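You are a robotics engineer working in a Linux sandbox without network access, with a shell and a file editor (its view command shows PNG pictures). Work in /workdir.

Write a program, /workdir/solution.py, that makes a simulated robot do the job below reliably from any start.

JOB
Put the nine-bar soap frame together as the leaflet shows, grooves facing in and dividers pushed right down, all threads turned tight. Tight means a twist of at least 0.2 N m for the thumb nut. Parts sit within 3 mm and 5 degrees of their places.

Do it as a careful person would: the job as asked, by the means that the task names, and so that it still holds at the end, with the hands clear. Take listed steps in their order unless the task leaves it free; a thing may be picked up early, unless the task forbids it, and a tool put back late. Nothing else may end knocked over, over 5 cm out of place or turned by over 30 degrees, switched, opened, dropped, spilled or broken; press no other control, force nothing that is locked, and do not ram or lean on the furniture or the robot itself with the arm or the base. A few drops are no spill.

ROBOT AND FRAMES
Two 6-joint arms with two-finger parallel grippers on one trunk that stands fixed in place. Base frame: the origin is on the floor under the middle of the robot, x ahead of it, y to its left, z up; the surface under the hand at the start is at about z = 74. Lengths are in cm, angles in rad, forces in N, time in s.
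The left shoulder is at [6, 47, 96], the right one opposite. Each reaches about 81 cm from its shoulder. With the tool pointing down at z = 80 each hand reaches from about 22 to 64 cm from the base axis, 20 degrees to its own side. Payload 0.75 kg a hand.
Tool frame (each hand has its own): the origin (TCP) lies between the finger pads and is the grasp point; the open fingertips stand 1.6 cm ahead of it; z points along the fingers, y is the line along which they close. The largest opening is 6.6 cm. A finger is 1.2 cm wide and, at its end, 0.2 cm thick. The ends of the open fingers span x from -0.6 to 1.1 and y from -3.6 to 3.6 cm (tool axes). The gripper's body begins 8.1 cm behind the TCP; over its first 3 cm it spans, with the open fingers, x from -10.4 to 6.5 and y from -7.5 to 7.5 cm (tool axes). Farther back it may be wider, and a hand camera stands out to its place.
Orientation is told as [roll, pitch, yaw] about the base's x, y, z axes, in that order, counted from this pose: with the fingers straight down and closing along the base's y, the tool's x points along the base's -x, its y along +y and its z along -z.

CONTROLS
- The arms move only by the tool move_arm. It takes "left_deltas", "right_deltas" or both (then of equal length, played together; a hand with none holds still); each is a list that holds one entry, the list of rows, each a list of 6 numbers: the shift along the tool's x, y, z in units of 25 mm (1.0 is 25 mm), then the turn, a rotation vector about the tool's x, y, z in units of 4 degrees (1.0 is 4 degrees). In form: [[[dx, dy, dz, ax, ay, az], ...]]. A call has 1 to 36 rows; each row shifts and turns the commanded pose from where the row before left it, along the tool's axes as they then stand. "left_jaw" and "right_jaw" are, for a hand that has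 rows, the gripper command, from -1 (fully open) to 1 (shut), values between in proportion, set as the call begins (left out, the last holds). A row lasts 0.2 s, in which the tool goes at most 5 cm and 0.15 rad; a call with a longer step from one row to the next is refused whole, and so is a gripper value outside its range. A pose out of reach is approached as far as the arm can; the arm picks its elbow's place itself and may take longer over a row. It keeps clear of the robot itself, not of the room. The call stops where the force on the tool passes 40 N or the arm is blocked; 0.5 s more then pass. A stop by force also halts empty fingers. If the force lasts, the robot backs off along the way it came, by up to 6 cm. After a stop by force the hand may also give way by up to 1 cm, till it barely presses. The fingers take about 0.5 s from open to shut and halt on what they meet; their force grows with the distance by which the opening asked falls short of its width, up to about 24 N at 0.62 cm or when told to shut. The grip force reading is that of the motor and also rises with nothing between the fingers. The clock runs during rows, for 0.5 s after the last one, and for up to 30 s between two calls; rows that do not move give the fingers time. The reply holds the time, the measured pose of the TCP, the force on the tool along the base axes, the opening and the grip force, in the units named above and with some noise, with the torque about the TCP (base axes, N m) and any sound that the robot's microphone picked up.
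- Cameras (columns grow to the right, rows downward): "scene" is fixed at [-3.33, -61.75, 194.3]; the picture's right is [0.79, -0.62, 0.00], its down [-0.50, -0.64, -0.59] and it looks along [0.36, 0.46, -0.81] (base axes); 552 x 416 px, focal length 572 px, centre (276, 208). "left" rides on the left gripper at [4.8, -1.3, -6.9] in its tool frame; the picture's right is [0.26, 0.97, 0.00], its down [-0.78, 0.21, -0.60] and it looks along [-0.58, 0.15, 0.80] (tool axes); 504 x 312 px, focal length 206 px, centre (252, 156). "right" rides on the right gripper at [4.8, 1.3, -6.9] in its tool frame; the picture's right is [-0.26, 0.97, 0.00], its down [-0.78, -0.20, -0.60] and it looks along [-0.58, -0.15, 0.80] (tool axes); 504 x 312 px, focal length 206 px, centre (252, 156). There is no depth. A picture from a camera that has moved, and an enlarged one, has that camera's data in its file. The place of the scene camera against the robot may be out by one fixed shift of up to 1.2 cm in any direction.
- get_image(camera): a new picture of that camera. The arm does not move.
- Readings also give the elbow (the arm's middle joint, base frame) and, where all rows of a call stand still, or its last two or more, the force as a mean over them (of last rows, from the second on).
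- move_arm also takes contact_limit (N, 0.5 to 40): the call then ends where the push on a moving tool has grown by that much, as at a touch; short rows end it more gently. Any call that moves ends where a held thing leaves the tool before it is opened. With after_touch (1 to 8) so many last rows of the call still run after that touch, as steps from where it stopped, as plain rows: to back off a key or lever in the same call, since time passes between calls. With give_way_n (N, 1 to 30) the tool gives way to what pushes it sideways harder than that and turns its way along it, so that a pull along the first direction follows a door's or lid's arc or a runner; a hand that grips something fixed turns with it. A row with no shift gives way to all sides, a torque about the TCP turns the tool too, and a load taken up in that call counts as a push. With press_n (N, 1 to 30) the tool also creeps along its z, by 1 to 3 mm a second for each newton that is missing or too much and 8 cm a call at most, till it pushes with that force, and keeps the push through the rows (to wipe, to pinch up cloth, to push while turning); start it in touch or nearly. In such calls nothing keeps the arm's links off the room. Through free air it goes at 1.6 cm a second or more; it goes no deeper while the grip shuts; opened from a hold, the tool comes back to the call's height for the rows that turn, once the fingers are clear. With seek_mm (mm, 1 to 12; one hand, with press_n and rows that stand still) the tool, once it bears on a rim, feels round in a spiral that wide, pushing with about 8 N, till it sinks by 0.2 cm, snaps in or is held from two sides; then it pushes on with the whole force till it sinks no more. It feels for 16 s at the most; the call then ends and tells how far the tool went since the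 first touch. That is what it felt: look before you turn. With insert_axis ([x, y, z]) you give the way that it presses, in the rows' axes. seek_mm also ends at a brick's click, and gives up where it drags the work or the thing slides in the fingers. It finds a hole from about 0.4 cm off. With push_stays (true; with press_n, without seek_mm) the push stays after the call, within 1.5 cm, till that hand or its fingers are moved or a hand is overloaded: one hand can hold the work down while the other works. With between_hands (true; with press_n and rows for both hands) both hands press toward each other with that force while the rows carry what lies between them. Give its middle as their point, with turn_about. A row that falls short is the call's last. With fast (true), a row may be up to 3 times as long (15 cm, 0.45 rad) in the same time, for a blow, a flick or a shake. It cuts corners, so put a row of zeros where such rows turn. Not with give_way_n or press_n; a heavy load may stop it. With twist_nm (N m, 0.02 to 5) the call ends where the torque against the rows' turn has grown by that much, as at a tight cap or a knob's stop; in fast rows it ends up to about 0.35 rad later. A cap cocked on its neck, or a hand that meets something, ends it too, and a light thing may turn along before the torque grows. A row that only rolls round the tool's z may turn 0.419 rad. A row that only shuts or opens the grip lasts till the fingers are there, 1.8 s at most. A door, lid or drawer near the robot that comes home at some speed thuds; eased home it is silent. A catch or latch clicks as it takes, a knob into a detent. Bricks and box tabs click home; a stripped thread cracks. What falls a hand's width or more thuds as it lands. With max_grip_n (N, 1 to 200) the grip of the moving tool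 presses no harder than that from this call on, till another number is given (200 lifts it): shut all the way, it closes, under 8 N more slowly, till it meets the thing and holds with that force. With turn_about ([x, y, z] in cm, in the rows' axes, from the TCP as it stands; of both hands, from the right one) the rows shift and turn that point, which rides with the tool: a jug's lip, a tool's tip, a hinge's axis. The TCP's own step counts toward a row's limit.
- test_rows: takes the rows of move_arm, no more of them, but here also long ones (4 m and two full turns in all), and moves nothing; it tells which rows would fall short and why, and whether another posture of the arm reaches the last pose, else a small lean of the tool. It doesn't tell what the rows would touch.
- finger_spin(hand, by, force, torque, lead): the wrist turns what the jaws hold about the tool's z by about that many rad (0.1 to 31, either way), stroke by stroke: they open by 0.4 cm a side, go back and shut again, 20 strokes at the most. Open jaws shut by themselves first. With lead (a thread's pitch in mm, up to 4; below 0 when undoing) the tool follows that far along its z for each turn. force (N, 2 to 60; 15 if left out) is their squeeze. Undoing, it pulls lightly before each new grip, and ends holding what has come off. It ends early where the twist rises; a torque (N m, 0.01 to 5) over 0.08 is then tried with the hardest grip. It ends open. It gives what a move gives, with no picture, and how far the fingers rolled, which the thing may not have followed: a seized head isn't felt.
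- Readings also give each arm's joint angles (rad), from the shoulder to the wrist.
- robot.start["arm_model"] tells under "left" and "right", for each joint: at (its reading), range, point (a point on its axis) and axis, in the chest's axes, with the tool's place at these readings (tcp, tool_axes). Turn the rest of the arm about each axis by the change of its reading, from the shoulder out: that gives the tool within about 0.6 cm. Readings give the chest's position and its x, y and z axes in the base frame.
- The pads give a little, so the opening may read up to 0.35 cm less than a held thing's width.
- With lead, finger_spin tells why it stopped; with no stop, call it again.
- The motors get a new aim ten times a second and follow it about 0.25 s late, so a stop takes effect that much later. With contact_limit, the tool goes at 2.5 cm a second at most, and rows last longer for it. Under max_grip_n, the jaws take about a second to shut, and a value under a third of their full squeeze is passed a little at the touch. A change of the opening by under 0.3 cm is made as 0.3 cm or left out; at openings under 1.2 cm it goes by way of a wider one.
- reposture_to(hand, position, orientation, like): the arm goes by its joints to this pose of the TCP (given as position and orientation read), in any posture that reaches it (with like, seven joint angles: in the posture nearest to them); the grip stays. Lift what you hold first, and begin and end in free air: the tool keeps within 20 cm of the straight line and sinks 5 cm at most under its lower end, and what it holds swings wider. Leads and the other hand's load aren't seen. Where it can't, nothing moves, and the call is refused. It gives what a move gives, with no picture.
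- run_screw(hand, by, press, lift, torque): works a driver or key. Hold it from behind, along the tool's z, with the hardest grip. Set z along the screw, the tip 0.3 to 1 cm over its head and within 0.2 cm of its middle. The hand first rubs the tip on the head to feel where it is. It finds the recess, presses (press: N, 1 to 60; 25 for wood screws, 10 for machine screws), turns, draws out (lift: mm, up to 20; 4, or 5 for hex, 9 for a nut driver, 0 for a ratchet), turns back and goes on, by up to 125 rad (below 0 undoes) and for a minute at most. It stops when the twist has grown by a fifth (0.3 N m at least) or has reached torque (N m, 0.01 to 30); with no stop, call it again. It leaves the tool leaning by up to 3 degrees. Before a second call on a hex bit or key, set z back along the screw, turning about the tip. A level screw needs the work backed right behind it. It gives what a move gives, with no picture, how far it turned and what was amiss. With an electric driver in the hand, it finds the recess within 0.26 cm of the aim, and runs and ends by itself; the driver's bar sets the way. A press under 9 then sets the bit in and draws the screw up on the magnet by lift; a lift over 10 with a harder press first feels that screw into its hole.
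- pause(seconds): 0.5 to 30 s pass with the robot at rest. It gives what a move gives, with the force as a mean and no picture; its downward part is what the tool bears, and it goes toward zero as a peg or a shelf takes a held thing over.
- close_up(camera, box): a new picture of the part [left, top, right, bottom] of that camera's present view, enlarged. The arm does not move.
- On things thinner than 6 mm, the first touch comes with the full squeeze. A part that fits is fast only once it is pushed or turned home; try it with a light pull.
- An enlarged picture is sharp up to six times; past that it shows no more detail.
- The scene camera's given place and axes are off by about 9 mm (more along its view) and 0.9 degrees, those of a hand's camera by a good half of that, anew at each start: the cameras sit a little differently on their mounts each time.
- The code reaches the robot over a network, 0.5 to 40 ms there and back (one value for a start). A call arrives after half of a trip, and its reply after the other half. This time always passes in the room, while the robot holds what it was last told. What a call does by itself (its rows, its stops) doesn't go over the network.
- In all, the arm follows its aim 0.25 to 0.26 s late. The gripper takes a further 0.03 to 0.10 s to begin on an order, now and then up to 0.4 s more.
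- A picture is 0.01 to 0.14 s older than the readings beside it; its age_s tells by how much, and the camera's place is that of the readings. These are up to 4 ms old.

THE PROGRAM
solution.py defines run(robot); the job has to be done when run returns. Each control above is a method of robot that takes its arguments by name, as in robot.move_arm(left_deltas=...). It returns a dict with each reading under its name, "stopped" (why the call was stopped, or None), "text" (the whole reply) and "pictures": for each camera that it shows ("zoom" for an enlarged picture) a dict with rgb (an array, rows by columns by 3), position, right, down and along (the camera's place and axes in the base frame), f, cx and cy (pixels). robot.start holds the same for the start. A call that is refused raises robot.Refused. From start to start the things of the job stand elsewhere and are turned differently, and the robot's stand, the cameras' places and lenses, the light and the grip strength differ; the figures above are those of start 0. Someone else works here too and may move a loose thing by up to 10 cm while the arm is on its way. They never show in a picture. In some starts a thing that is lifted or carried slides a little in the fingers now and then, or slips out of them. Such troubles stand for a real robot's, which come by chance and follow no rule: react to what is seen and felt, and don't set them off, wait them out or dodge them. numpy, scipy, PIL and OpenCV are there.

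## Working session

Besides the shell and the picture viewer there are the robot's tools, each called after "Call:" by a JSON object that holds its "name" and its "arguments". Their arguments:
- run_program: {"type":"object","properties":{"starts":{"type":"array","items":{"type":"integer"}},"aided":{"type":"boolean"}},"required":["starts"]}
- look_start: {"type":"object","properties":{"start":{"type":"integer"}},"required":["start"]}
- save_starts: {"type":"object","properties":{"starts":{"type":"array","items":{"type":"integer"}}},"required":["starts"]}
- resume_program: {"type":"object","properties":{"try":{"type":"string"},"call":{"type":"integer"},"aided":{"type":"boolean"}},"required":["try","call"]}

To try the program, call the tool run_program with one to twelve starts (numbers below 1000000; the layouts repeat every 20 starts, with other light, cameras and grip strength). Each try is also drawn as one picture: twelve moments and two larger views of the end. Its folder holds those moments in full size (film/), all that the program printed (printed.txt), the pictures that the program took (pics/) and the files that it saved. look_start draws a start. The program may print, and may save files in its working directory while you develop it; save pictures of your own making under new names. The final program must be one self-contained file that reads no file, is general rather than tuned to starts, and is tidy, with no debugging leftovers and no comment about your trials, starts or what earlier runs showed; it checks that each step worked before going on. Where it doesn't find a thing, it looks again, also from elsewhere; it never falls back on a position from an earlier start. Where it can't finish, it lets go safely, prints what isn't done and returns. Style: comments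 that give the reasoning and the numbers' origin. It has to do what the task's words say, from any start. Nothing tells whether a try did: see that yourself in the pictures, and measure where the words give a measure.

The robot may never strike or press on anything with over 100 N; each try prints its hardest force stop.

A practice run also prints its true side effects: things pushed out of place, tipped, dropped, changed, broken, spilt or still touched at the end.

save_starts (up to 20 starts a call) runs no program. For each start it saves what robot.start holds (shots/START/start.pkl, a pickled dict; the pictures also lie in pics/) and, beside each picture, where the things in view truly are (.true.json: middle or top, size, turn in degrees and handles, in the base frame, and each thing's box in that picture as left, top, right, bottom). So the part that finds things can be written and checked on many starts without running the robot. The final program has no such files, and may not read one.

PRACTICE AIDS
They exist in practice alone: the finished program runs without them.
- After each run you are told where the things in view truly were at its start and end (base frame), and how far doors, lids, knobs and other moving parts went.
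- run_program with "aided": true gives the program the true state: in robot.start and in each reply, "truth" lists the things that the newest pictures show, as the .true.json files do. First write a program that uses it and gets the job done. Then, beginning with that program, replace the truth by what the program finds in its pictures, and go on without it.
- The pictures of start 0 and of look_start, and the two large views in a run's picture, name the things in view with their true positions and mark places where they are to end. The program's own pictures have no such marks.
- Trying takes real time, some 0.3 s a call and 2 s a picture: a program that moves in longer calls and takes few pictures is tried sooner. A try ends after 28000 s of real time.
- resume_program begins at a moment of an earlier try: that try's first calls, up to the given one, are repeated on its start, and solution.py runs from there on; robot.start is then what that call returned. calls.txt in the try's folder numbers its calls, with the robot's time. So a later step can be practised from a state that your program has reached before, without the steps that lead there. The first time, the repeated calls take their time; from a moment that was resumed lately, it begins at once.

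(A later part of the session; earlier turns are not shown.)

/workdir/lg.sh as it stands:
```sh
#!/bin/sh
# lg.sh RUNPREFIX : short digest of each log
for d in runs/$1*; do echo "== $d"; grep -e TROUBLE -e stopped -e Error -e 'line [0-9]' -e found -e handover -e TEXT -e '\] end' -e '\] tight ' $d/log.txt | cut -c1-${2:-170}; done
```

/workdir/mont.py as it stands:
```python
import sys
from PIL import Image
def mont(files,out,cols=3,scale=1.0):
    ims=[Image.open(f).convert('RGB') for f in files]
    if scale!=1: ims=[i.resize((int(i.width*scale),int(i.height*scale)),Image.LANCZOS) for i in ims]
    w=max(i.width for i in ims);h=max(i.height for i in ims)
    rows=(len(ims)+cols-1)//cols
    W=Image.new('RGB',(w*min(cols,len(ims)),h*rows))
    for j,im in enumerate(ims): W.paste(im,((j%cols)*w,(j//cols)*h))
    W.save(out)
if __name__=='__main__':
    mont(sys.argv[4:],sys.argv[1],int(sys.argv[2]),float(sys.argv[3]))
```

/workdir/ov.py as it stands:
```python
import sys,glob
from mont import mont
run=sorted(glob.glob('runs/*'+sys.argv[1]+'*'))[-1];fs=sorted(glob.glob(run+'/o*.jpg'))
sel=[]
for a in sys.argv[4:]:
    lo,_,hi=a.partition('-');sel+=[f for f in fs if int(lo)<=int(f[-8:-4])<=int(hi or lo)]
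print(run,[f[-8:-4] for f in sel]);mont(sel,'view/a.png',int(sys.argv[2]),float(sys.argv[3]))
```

```bash
cd /workdir; ./lg.sh 026
```

```text
== runs/026_start41
[20 78s] found {} 29.0
[279 313s] TROUBLE the end does not go into its guides
[369 410s] TROUBLE the end does not go into its guides
[457 500s] TROUBLE the end does not go into its guides
[549 596s] TROUBLE the end does not go into its guides
[635 673s] TROUBLE the end does not go into its guides
[722 758s] TROUBLE the end does not go into its guides
[724 761s] end
== runs/026_start43
[20 83s] found {} 23.5
[20 92s] handover left 1.2 [3.35 0.95 0.6 ] [   0.    127.28 -127.28] [-1.35  0.    1.8 ] [180.   0.   0.] [30.37  8.21 95.58] [ 40.73 -23.51 -56.77]
[32 111s] TROUBLE a bar is not where it was
[32 114s] handover left 1.2 [3.35 0.95 0.6 ] [   0.    127.28 -127.28] [-1.35  0.    1.8 ] [180.   0.   0.] [30.37  8.21 95.58] [ 40.73 -23.51 -56.77]
[36 122s] TROUBLE a bar is not where it was
[36 125s] handover left 1.2 [3.35 0.95 0.6 ] [   0.    127.28 -127.28] [-1.35  0.    1.8 ] [180.   0.   0.] [30.37  8.21 95.58] [ 40.73 -23.51 -56.77]
[40 132s] TROUBLE a bar is not where it was
[40 135s] handover left 1.2 [3.35 0.95 0.6 ] [   0.    127.28 -127.28] [-1.35  0.    1.8 ] [180.   0.   0.] [30.37  8.21 95.58] [ 40.73 -23.51 -56.77]
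[44 143s] TROUBLE a bar is not where it was
[44 145s] handover left 1.2 [3.35 0.95 0.6 ] [   0.    127.28 -127.28] [-1.35  0.    1.8 ] [180.   0.   0.] [30.37  8.21 95.58] [ 40.73 -23.51 -56.77]
[48 153s] TROUBLE a bar is not where it was
[48 156s] handover left 1.2 [3.35 0.95 0.6 ] [   0.    127.28 -127.28] [-1.35  0.    1.8 ] [180.   0.   0.] [30.37  8.21 95.58] [ 40.73 -23.51 -56.77]
[52 163s] TROUBLE a bar is not where it was
[54 168s] end
== runs/026_start49
  File "solution.py", line 1801, in survey
  File "solution.py", line 1390, in take_stock
  File "solution.py", line 2198, in fit
  File "solution.py", line 1115, in fit
  File "solution.py", line 646, in update
  File "solution.py", line 437, in __init__
    self.owner, self.local, self.points, along, self.edge = (np.concatenate(column) for column in zip(*found))
ValueError: not enough values to unpack (expected 5, got 0)
[20 70s] end
== runs/026_start54
[20 79s] found {} 28.25
[166 224s] TROUBLE a end is not where it was
[629 743s] tight 39.7 0.45 [-0.06  0.01  0.  ] TRUE [45.1, -9.4, 82.2] y32.0 t0
[690 827s] tight 39.7 0.5 [-0.01  0.01  0.03] TRUE [29.0, -9.0, 82.2] y-92.0 t0
[758 924s] tight 39.2 0.41 [ 0.03 -0.02  0.01] TRUE [45.4, 14.4, 82.2] y-19.0 t0
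[826 1027s] tight 39.9 0.41 [0.05 0.   0.03] TRUE [29.2, 14.6, 82.2] y57.0 t0
[829 1030s] end
```

```bash
cd /workdir && grep -v -e measured -e servo runs/026_start41/log.txt | cut -c1-160 | head -52; python3 ov.py 026_start43 2 0.6 28-40
```

```text
[20 78s] found {} 29.0
[20 78s] checkpoint t 28.3
[20 78s] base goal [38.   -1.76 74.  ] [ 0.  0. 90.] [bar]
[28 90s] shut bar 1.89 [0.01 0.05 0.01] [-0.06  0.   -0.13]
[30 92s] stand by right 0.2 True
[41 102s] put down bar [32.56 29.13 74.6 ] TRUE [31.7, 29.2, 74.6] y-89.0 t0
[41 102s] checkpoint t 92.9
[41 102s] base goal [38.   -1.74 74.  ] [ 0.  0. 90.] []
[51 113s] shut base 1.43 [ 0.07 -0.    0.16] [-0.16  0.16  0.07]
[53 114s] shut base 1.43 [ 0.02 -0.01  0.21] [-0.03  0.05  0.08]
[53 114s] pull [-13.87  -0.97   0.01] [1.43, 1.43]
[54 116s] pull [-0.68  0.03  0.01] [1.43, 1.43]
[55 117s] pull [ 0.07 -0.07  0.  ] [1.43, 1.43]
[62 122s] base at [37.98 -1.68 74.  ] 90.1204956622114
[62 122s] checkpoint t 140.0
[62 122s] base goal False []
[62 122s] plan side left 0.2 True [0.35 0.   4.25] [  0. 180.   0.]
[65 125s] grooves [np.float64(17.5), np.float64(23.0)]
[70 128s] shut side 1.01 [-0.06 -0.01  0.13] [-0.34 -0.05  0.02]
[74 135s] stand by right 0.7 True
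[78 139s] over side [-0.42  0.37  6.67 -0.41  0.31  7.18]
[82 142s] over side [-0.12  0.04  5.03 -0.12  0.08  5.26]
[89 147s] entered [-0.09 -0.01  3.88 -0.09 -0.    3.92]
[91 149s] down [ 0.1   0.12  0.09  0.1   0.15 -0.09]
[97 153s] seated side [0.04 0.06 0.05 0.04 0.11 0.03] TRUE [29.3, -1.6, 77.9] y90.0 t0
[97 153s] checkpoint t 195.8
[97 154s] plan side left 2.2 True [2.76 0.   4.26] [  -0. -164.   -0.]
[101 158s] grooves [np.float64(32.0), np.float64(44.0)]
[108 162s] shut side 1.01 [ 0.05 -0.04 -0.12] [ 0.1  -0.07  0.08]
[110 165s] stand by right 0.7 True
[114 169s] over side [ 0.03 -0.06  6.82  0.03  0.    6.4 ]
[118 172s] over side [ 0.28 -0.15  5.34  0.28 -0.19  5.13]
[122 174s] over side [ 0.04  0.08  5.23  0.06 -0.08  6.04]
[126 177s] over side [ 0.07 -0.2   5.49  0.08 -0.17  4.67]
[131 180s] entered [ 0.08 -0.01  4.13  0.08  0.08  4.1 ]
[133 183s] down [-0.21 -0.28 -0.02 -0.21 -0.26  0.17]
[139 187s] seated side [-0.01 -0.2   0.17 -0.01 -0.12  0.1 ] TRUE [45.6, -1.6, 77.9] y-90.0 t0
[139 187s] checkpoint t 248.9
[139 187s] plan end right 0.1 True [0.35 0.   4.25] [  0. 180.   0.]
[143 191s] grooves [np.float64(21.5), np.float64(25.5)]
[149 195s] shut end 0.99 [ 0.07 -0.   -0.  ] [ 0.05  0.02 -0.03]
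[151 199s] stand by left 0.7 True
[155 203s] over end [ 0.15  0.05  7.74  0.15 -0.06  7.56]
[159 206s] over end [ 0.13 -0.14  5.29  0.13 -0.14  5.21]
[166 210s] entered [-0.01 -0.14  3.59 -0.01 -0.14  3.63]
[168 213s] down [ 0.21  0.15 -0.    0.21  0.14 -0.1 ]
[174 216s] seated end [0.11 0.01 0.04 0.11 0.01 0.04] TRUE [37.6, -12.0, 77.9] y-180.0 t0
[174 216s] checkpoint t 300.6
[174 217s] plan end right 4.3 False [0.35 0.   4.25] [  0. 180.   0.]
[178 221s] grooves [np.float64(16.5), np.float64(21.5)]
[185 224s] shut end 0.99 [-0.05  0.06  0.  ] [-0.09 -0.06 -0.06]
[187 229s] stand by left 0.7 True
runs/026_start43 ['0032', '0036', '0040']
```

View /workdir/view/a.png

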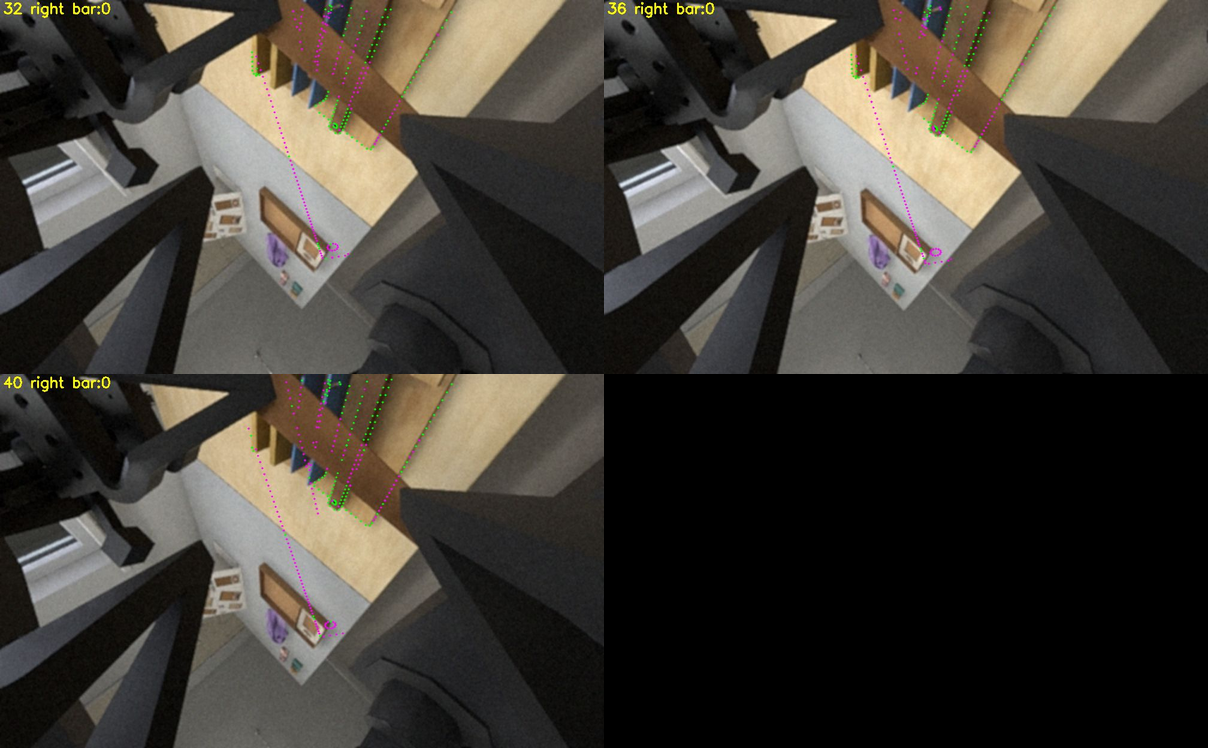

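```bash
cd /workdir && awk -F'[][ ]' '$2>=187 && $2<=290' runs/026_start41/log.txt | cut -c1-130 | head -64; python3 ov.py 026_start43 2 0.6 20-27; ls runs/026_start41/o02[0-4]* | tr '\n' ' ' | sed 's/runs.026_start41.//g'
```

```text
[187 229s] stand by left 0.7 True
[191 233s] measured [True, True, True]
[198 238s] put down end [35.25 -1.78 78.31] TRUE [34.6, -1.6, 78.3] y-90.0 t0
[198 238s] checkpoint t 343.1
[198 238s] plan end left 0.2 True [0.65 0.   4.25] [180.   0.   0.]
[202 243s] grooves [np.float64(10.0), np.float64(20.0)]
[211 248s] shut end 0.99 [-0.03  0.07  0.02] [-0.21  0.08  0.02]
[213 252s] stand by right 0.7 True
[217 257s] measured [True, True, True]
[217 257s] over end [-0.16 -0.24  7.75 -0.16 -0.27  7.72]
[221 262s] measured [True, True, True]
[221 262s] over end [-0.08 -0.04  5.59 -0.08 -0.07  5.59]
[222 262s] servo [-0.03  0.06  5.2  -0.03  0.01  5.2 ]
[223 263s] servo [ 0.1  -0.04  4.7   0.1  -0.01  4.75]
[224 264s] servo [-0.02  0.07  4.57 -0.02  0.11  4.62]
[225 265s] servo [-0.05  0.07  4.08 -0.05  0.09  4.1 ]
[228 268s] measured [True, True, True]
[228 268s] entered [-0.34  0.01  3.56 -0.28  0.08  4.79]
[232 272s] measured [True, True, True]
[232 272s] over end [-0.3  -0.12  5.63 -0.26 -0.02  6.79]
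[236 276s] measured [True, True, True]
[236 276s] over end [ 0.01  0.03  5.48  0.01 -0.02  5.53]
[237 277s] servo [-0.01  0.    4.83 -0.01  0.04  4.8 ]
[238 277s] servo [-0.06  0.17  4.6  -0.06  0.11  4.64]
[239 278s] servo [ 0.08 -0.08  4.27  0.08 -0.04  4.29]
[240 279s] servo [-0.07  0.11  3.94 -0.07  0.03  3.97]
[243 282s] measured [True, True, True]
[243 282s] entered [-0.41  0.09  3.32 -0.33 -0.01  4.83]
[247 286s] measured [True, True, True]
[247 286s] over end [-0.25 -0.16  5.49 -0.19 -0.2   6.89]
[251 290s] measured [True, True, True]
[251 290s] over end [-0.04 -0.04  5.3  -0.04 -0.03  5.33]
[252 291s] servo [ 0.02 -0.    4.8   0.02  0.01  4.75]
[253 292s] servo [-0.07  0.06  4.5  -0.07  0.08  4.54]
[254 292s] servo [-0.02  0.07  4.25 -0.02  0.09  4.31]
[255 293s] servo [-0.09  0.21  3.87 -0.09  0.13  3.95]
[258 296s] measured [True, True, True]
[258 296s] entered [-0.46  0.19  3.18 -0.37  0.1   4.86]
[262 299s] measured [True, True, True]
[262 299s] over end [ 0.16 -0.02  5.3   0.24 -0.38  6.8 ]
[266 303s] measured [True, True, True]
[266 303s] over end [-0.1  -0.11  5.47 -0.1  -0.19  5.5 ]
[267 304s] servo [-0.08 -0.11  4.97 -0.08 -0.2   5.  ]
[268 304s] servo [-0.12 -0.04  5.2  -0.12 -0.09  5.23]
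[269 305s] servo [-0.1  -0.1   4.93 -0.1  -0.13  4.96]
[270 306s] servo [-0.06 -0.05  5.12 -0.06 -0.1   5.13]
[271 306s] servo [-0.08 -0.05  5.09 -0.08 -0.09  5.12]
[272 307s] servo [-0.07 -0.02  5.08 -0.07 -0.08  5.1 ]
[273 308s] servo [0.02 0.02 4.62 0.02 0.   4.53]
[274 309s] servo [-0.01  0.1   4.21 -0.01  0.08  4.27]
[275 309s] servo [0.18 0.1  3.63 0.18 0.09 3.58]
[278 312s] measured [True, True, True]
[278 312s] entered [-0.43  0.21  2.61 -0.22 -0.2   5.1 ]
[279 313s] TROUBLE the end does not go into its guides
[280 314s] plan end left 0.1 True [0.65 0.   4.25] [180.   0.   0.]
[281 316s] stand by right 0.78 True
[286 324s] measured [True, True, True]
[286 324s] over end [ 0.11 -0.03  7.87  0.12  0.41  7.86]
[290 328s] measured [True, True, True]
[290 328s] over end [-0.75  0.25  4.44 -0.44  0.52  7.41]
runs/026_start43 ['0020', '0023', '0025']
o0201.jpg o0204.jpg o0215.jpg o0216.jpg o0217.jpg o0219.jpg o0220.jpg o0221.jpg o0226.jpg o0227.jpg o0228.jpg o0230.jpg o0231.jpg o0232.jpg o0234.jpg o0235.jpg o0236.jpg o0241.jpg o0242.jpg o0243.jpg o0245.jpg o0246.jpg o0247.jpg o0249.jpg 
```

```bash
cd /workdir && python3 ov.py 026_start41 2 0.7 219 221 226 228
```

```text
runs/026_start41 ['0219', '0221', '0226', '0228']
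```

View /workdir/view/a.png

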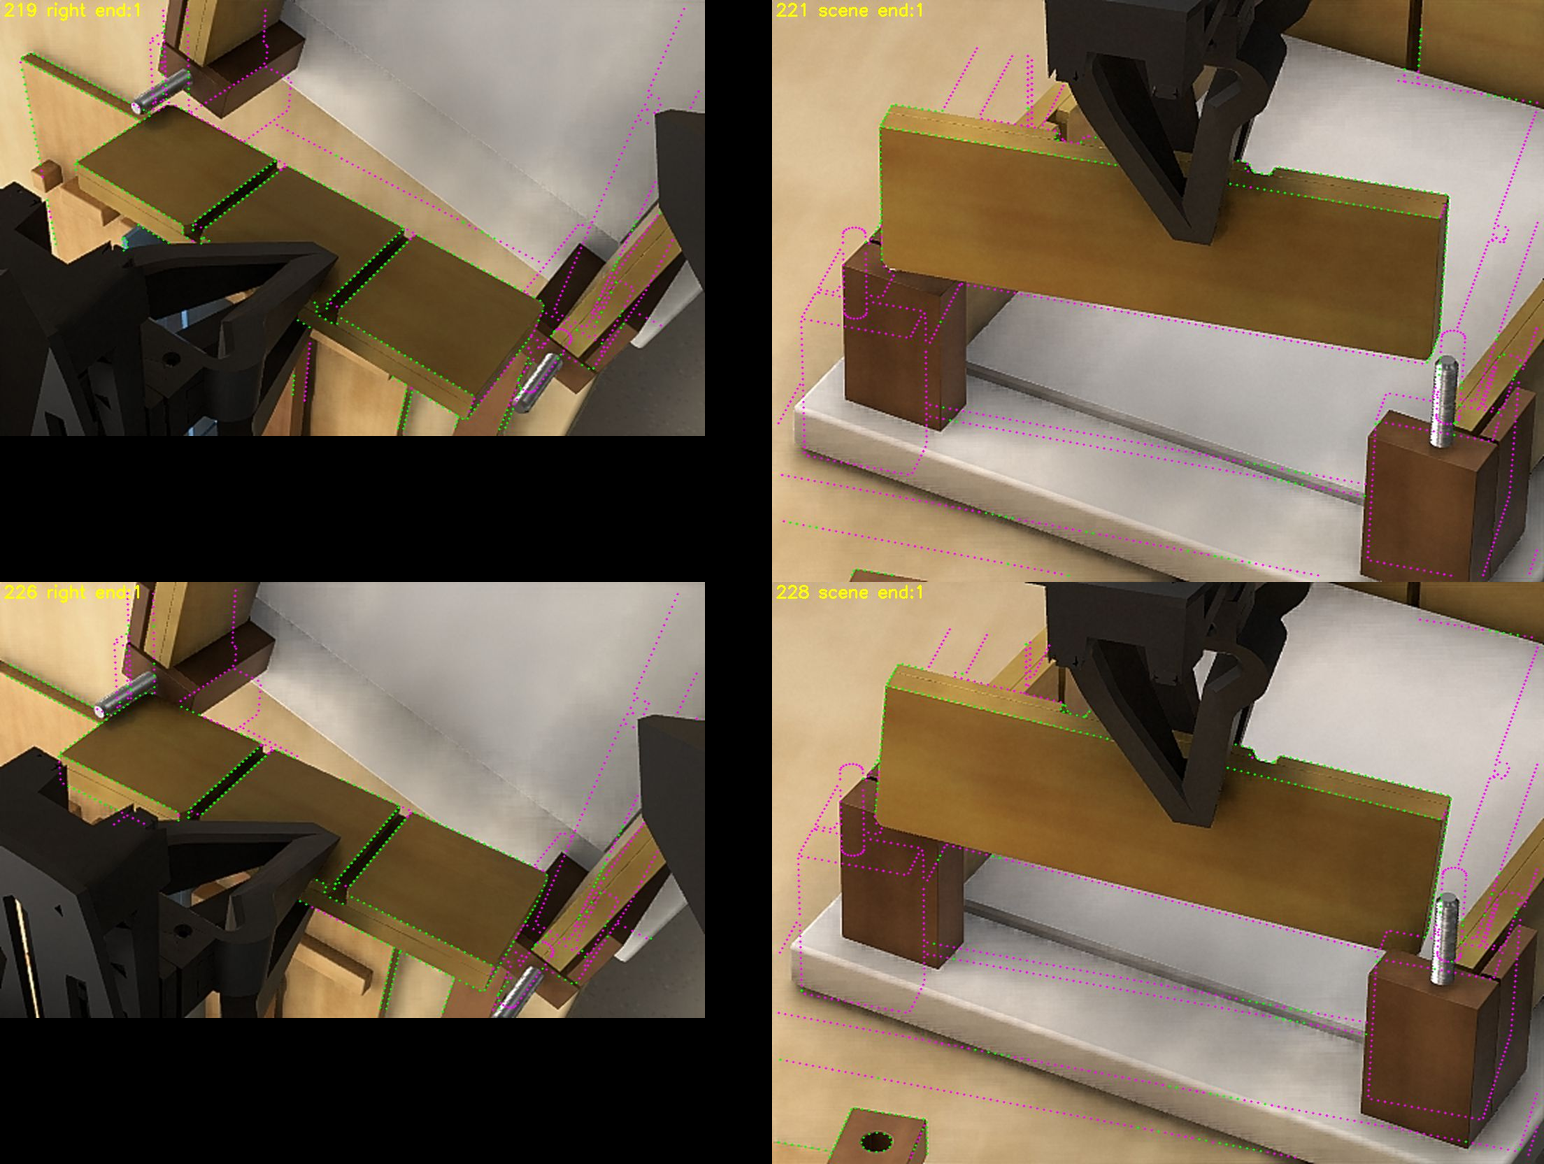

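```bash
cd /workdir && python3 ov.py 026_start41 3 0.5 191 198 201 204 215 217; sed -n 198,215p runs/026_start41/calls.txt | tr '\n' ';'
```

```text
runs/026_start41 ['0191', '0198', '0201', '0204', '0215', '0217']
198 343.1 s get_image;199 348.4 s move_arm;200 352.1 s move_arm;201 352.1 s get_image;202 352.9 s get_image;203 354.4 s move_arm;204 354.4 s get_image;205 356.5 s move_arm;206 357.8 s move_arm;207 359.5 s move_arm;208 360.9 s move_arm;209 362.2 s move_arm;210 363.5 s move_arm;211 365.0 s move_arm;212 367.8 s move_arm;213 372.9 s move_arm;214 379.0 s move_arm;215 379.0 s close_up;
```

View /workdir/view/a.png

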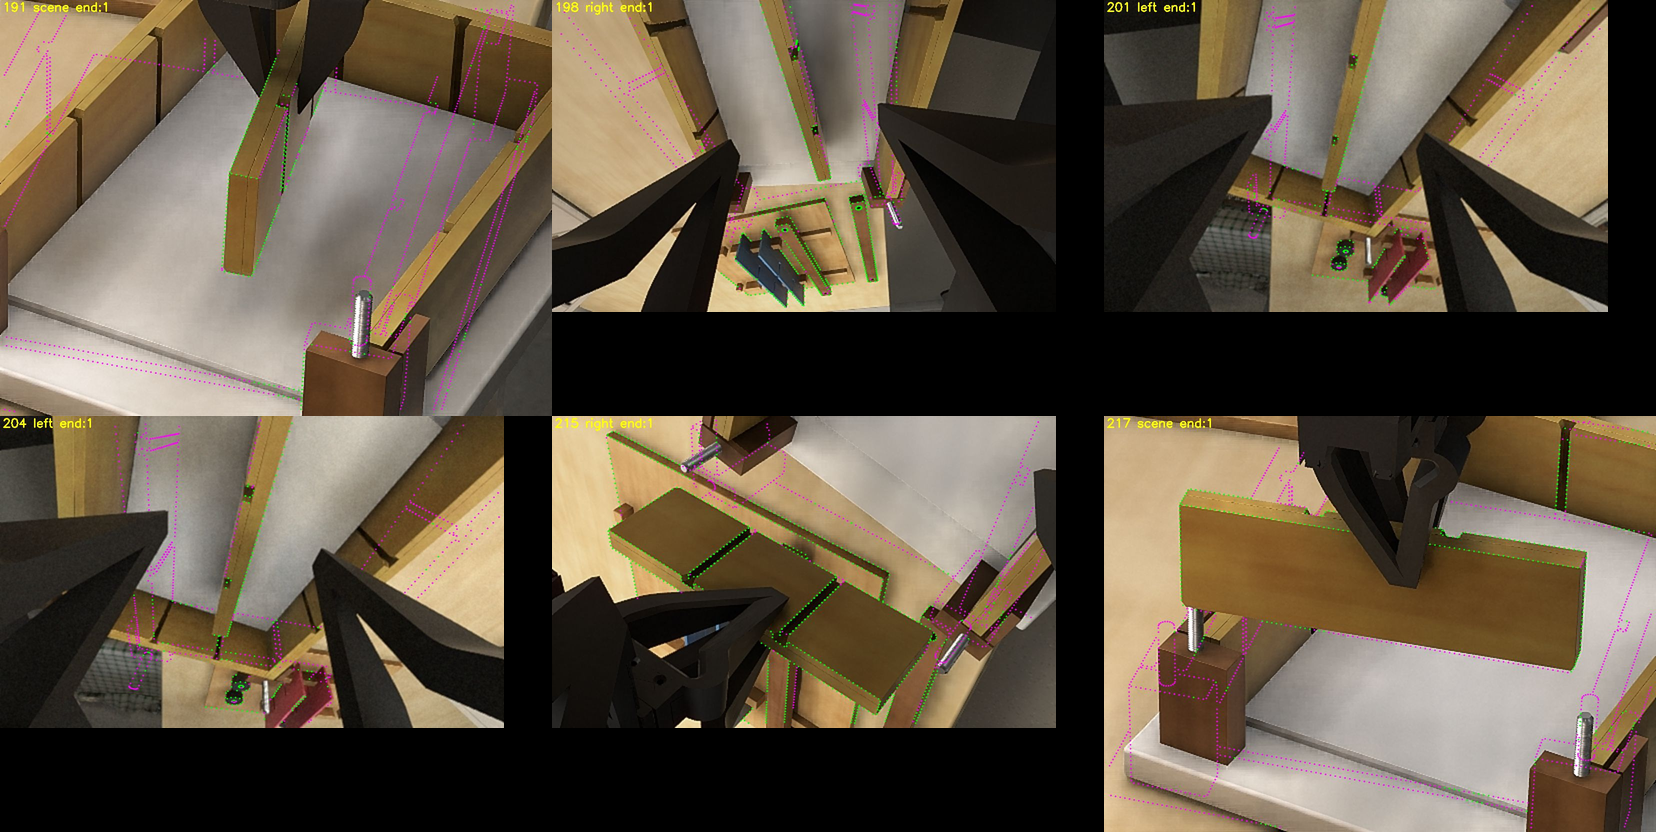

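```bash
cd /workdir && python3 ov.py 026_start41 3 0.5 172-190; sed -n 170,190p runs/026_start41/calls.txt | tr '\n' ';'; ls runs/026_start41 runs/026_start41/film | grep -v -e jpg -e bin | tr '\n' ' '
```

```text
runs/026_start41 ['0172', '0173', '0174', '0177', '0180', '0189', '0190']
170 298.8 s move_arm;171 300.6 s move_arm;172 300.6 s close_up;173 301.0 s close_up;174 301.2 s close_up;175 306.2 s move_arm;176 311.2 s move_arm;177 311.2 s get_image;178 311.5 s get_image;179 313.5 s move_arm;180 313.5 s get_image;181 315.0 s move_arm;182 316.7 s move_arm;183 318.0 s move_arm;184 319.4 s move_arm;185 320.9 s move_arm;186 322.8 s move_arm;187 327.4 s move_arm;188 332.1 s move_arm;189 332.1 s close_up;190 332.6 s close_up;runs/026_start41: calls.txt film film.png log.txt pics printed.txt solution.py  runs/026_start41/film: 00_0s.png 01_28s.png 02_83s.png 03_121s.png 04_149s.png 05_217s.png 06_271s.png 07_379s.png 08_476s.png 09_652s.png 10_764s.png 11_881s.png 
```

View /workdir/view/a.png

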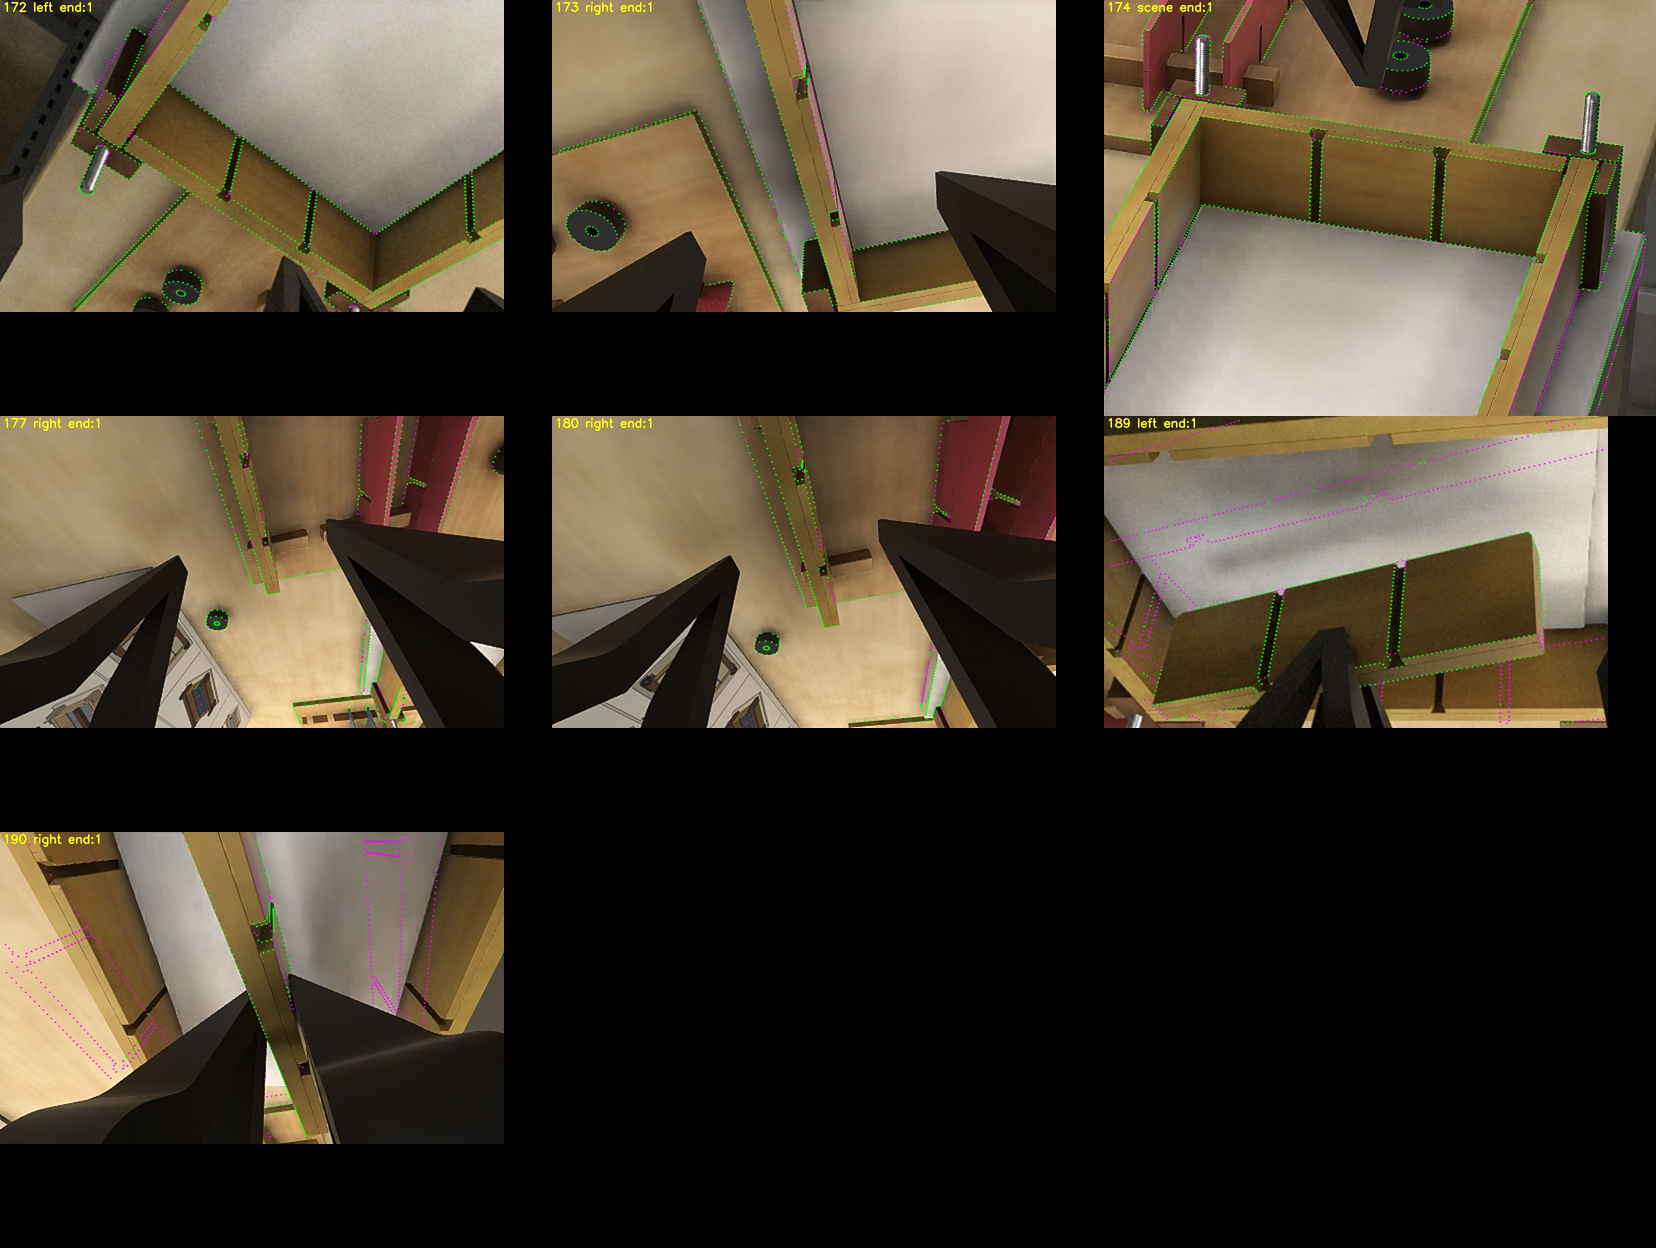

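```bash
cd /workdir && ls && wc -l src/* devhook.py
```

```text
G.pkl
__pycache__
armerr.pkl
build.sh
cams5.pkl
cams5b.pkl
contrasts.npy
dev.py
devhook.py
exp.py
explib.py
explib2.py
kin.py
lg.sh
mont.py
o1.txt
o2.txt
off.py
old
ov.py
pics
resume.sh
runs
shots
solution.py
src
start0
stitch.py
t1.py
t2.py
t2b.py
t3.py
t4.py
t5.py
t6.py
t7.py
t8.py
view
    70 src/a_geom.py
   246 src/b_model.py
   385 src/c_vision.py
   197 src/d_arm.py
   240 src/e_cell.py
   264 src/f_find.py
    77 src/g_grasp.py
   281 src/h_hands.py
   408 src/i_job.py
    80 devhook.py
  2248 total
```

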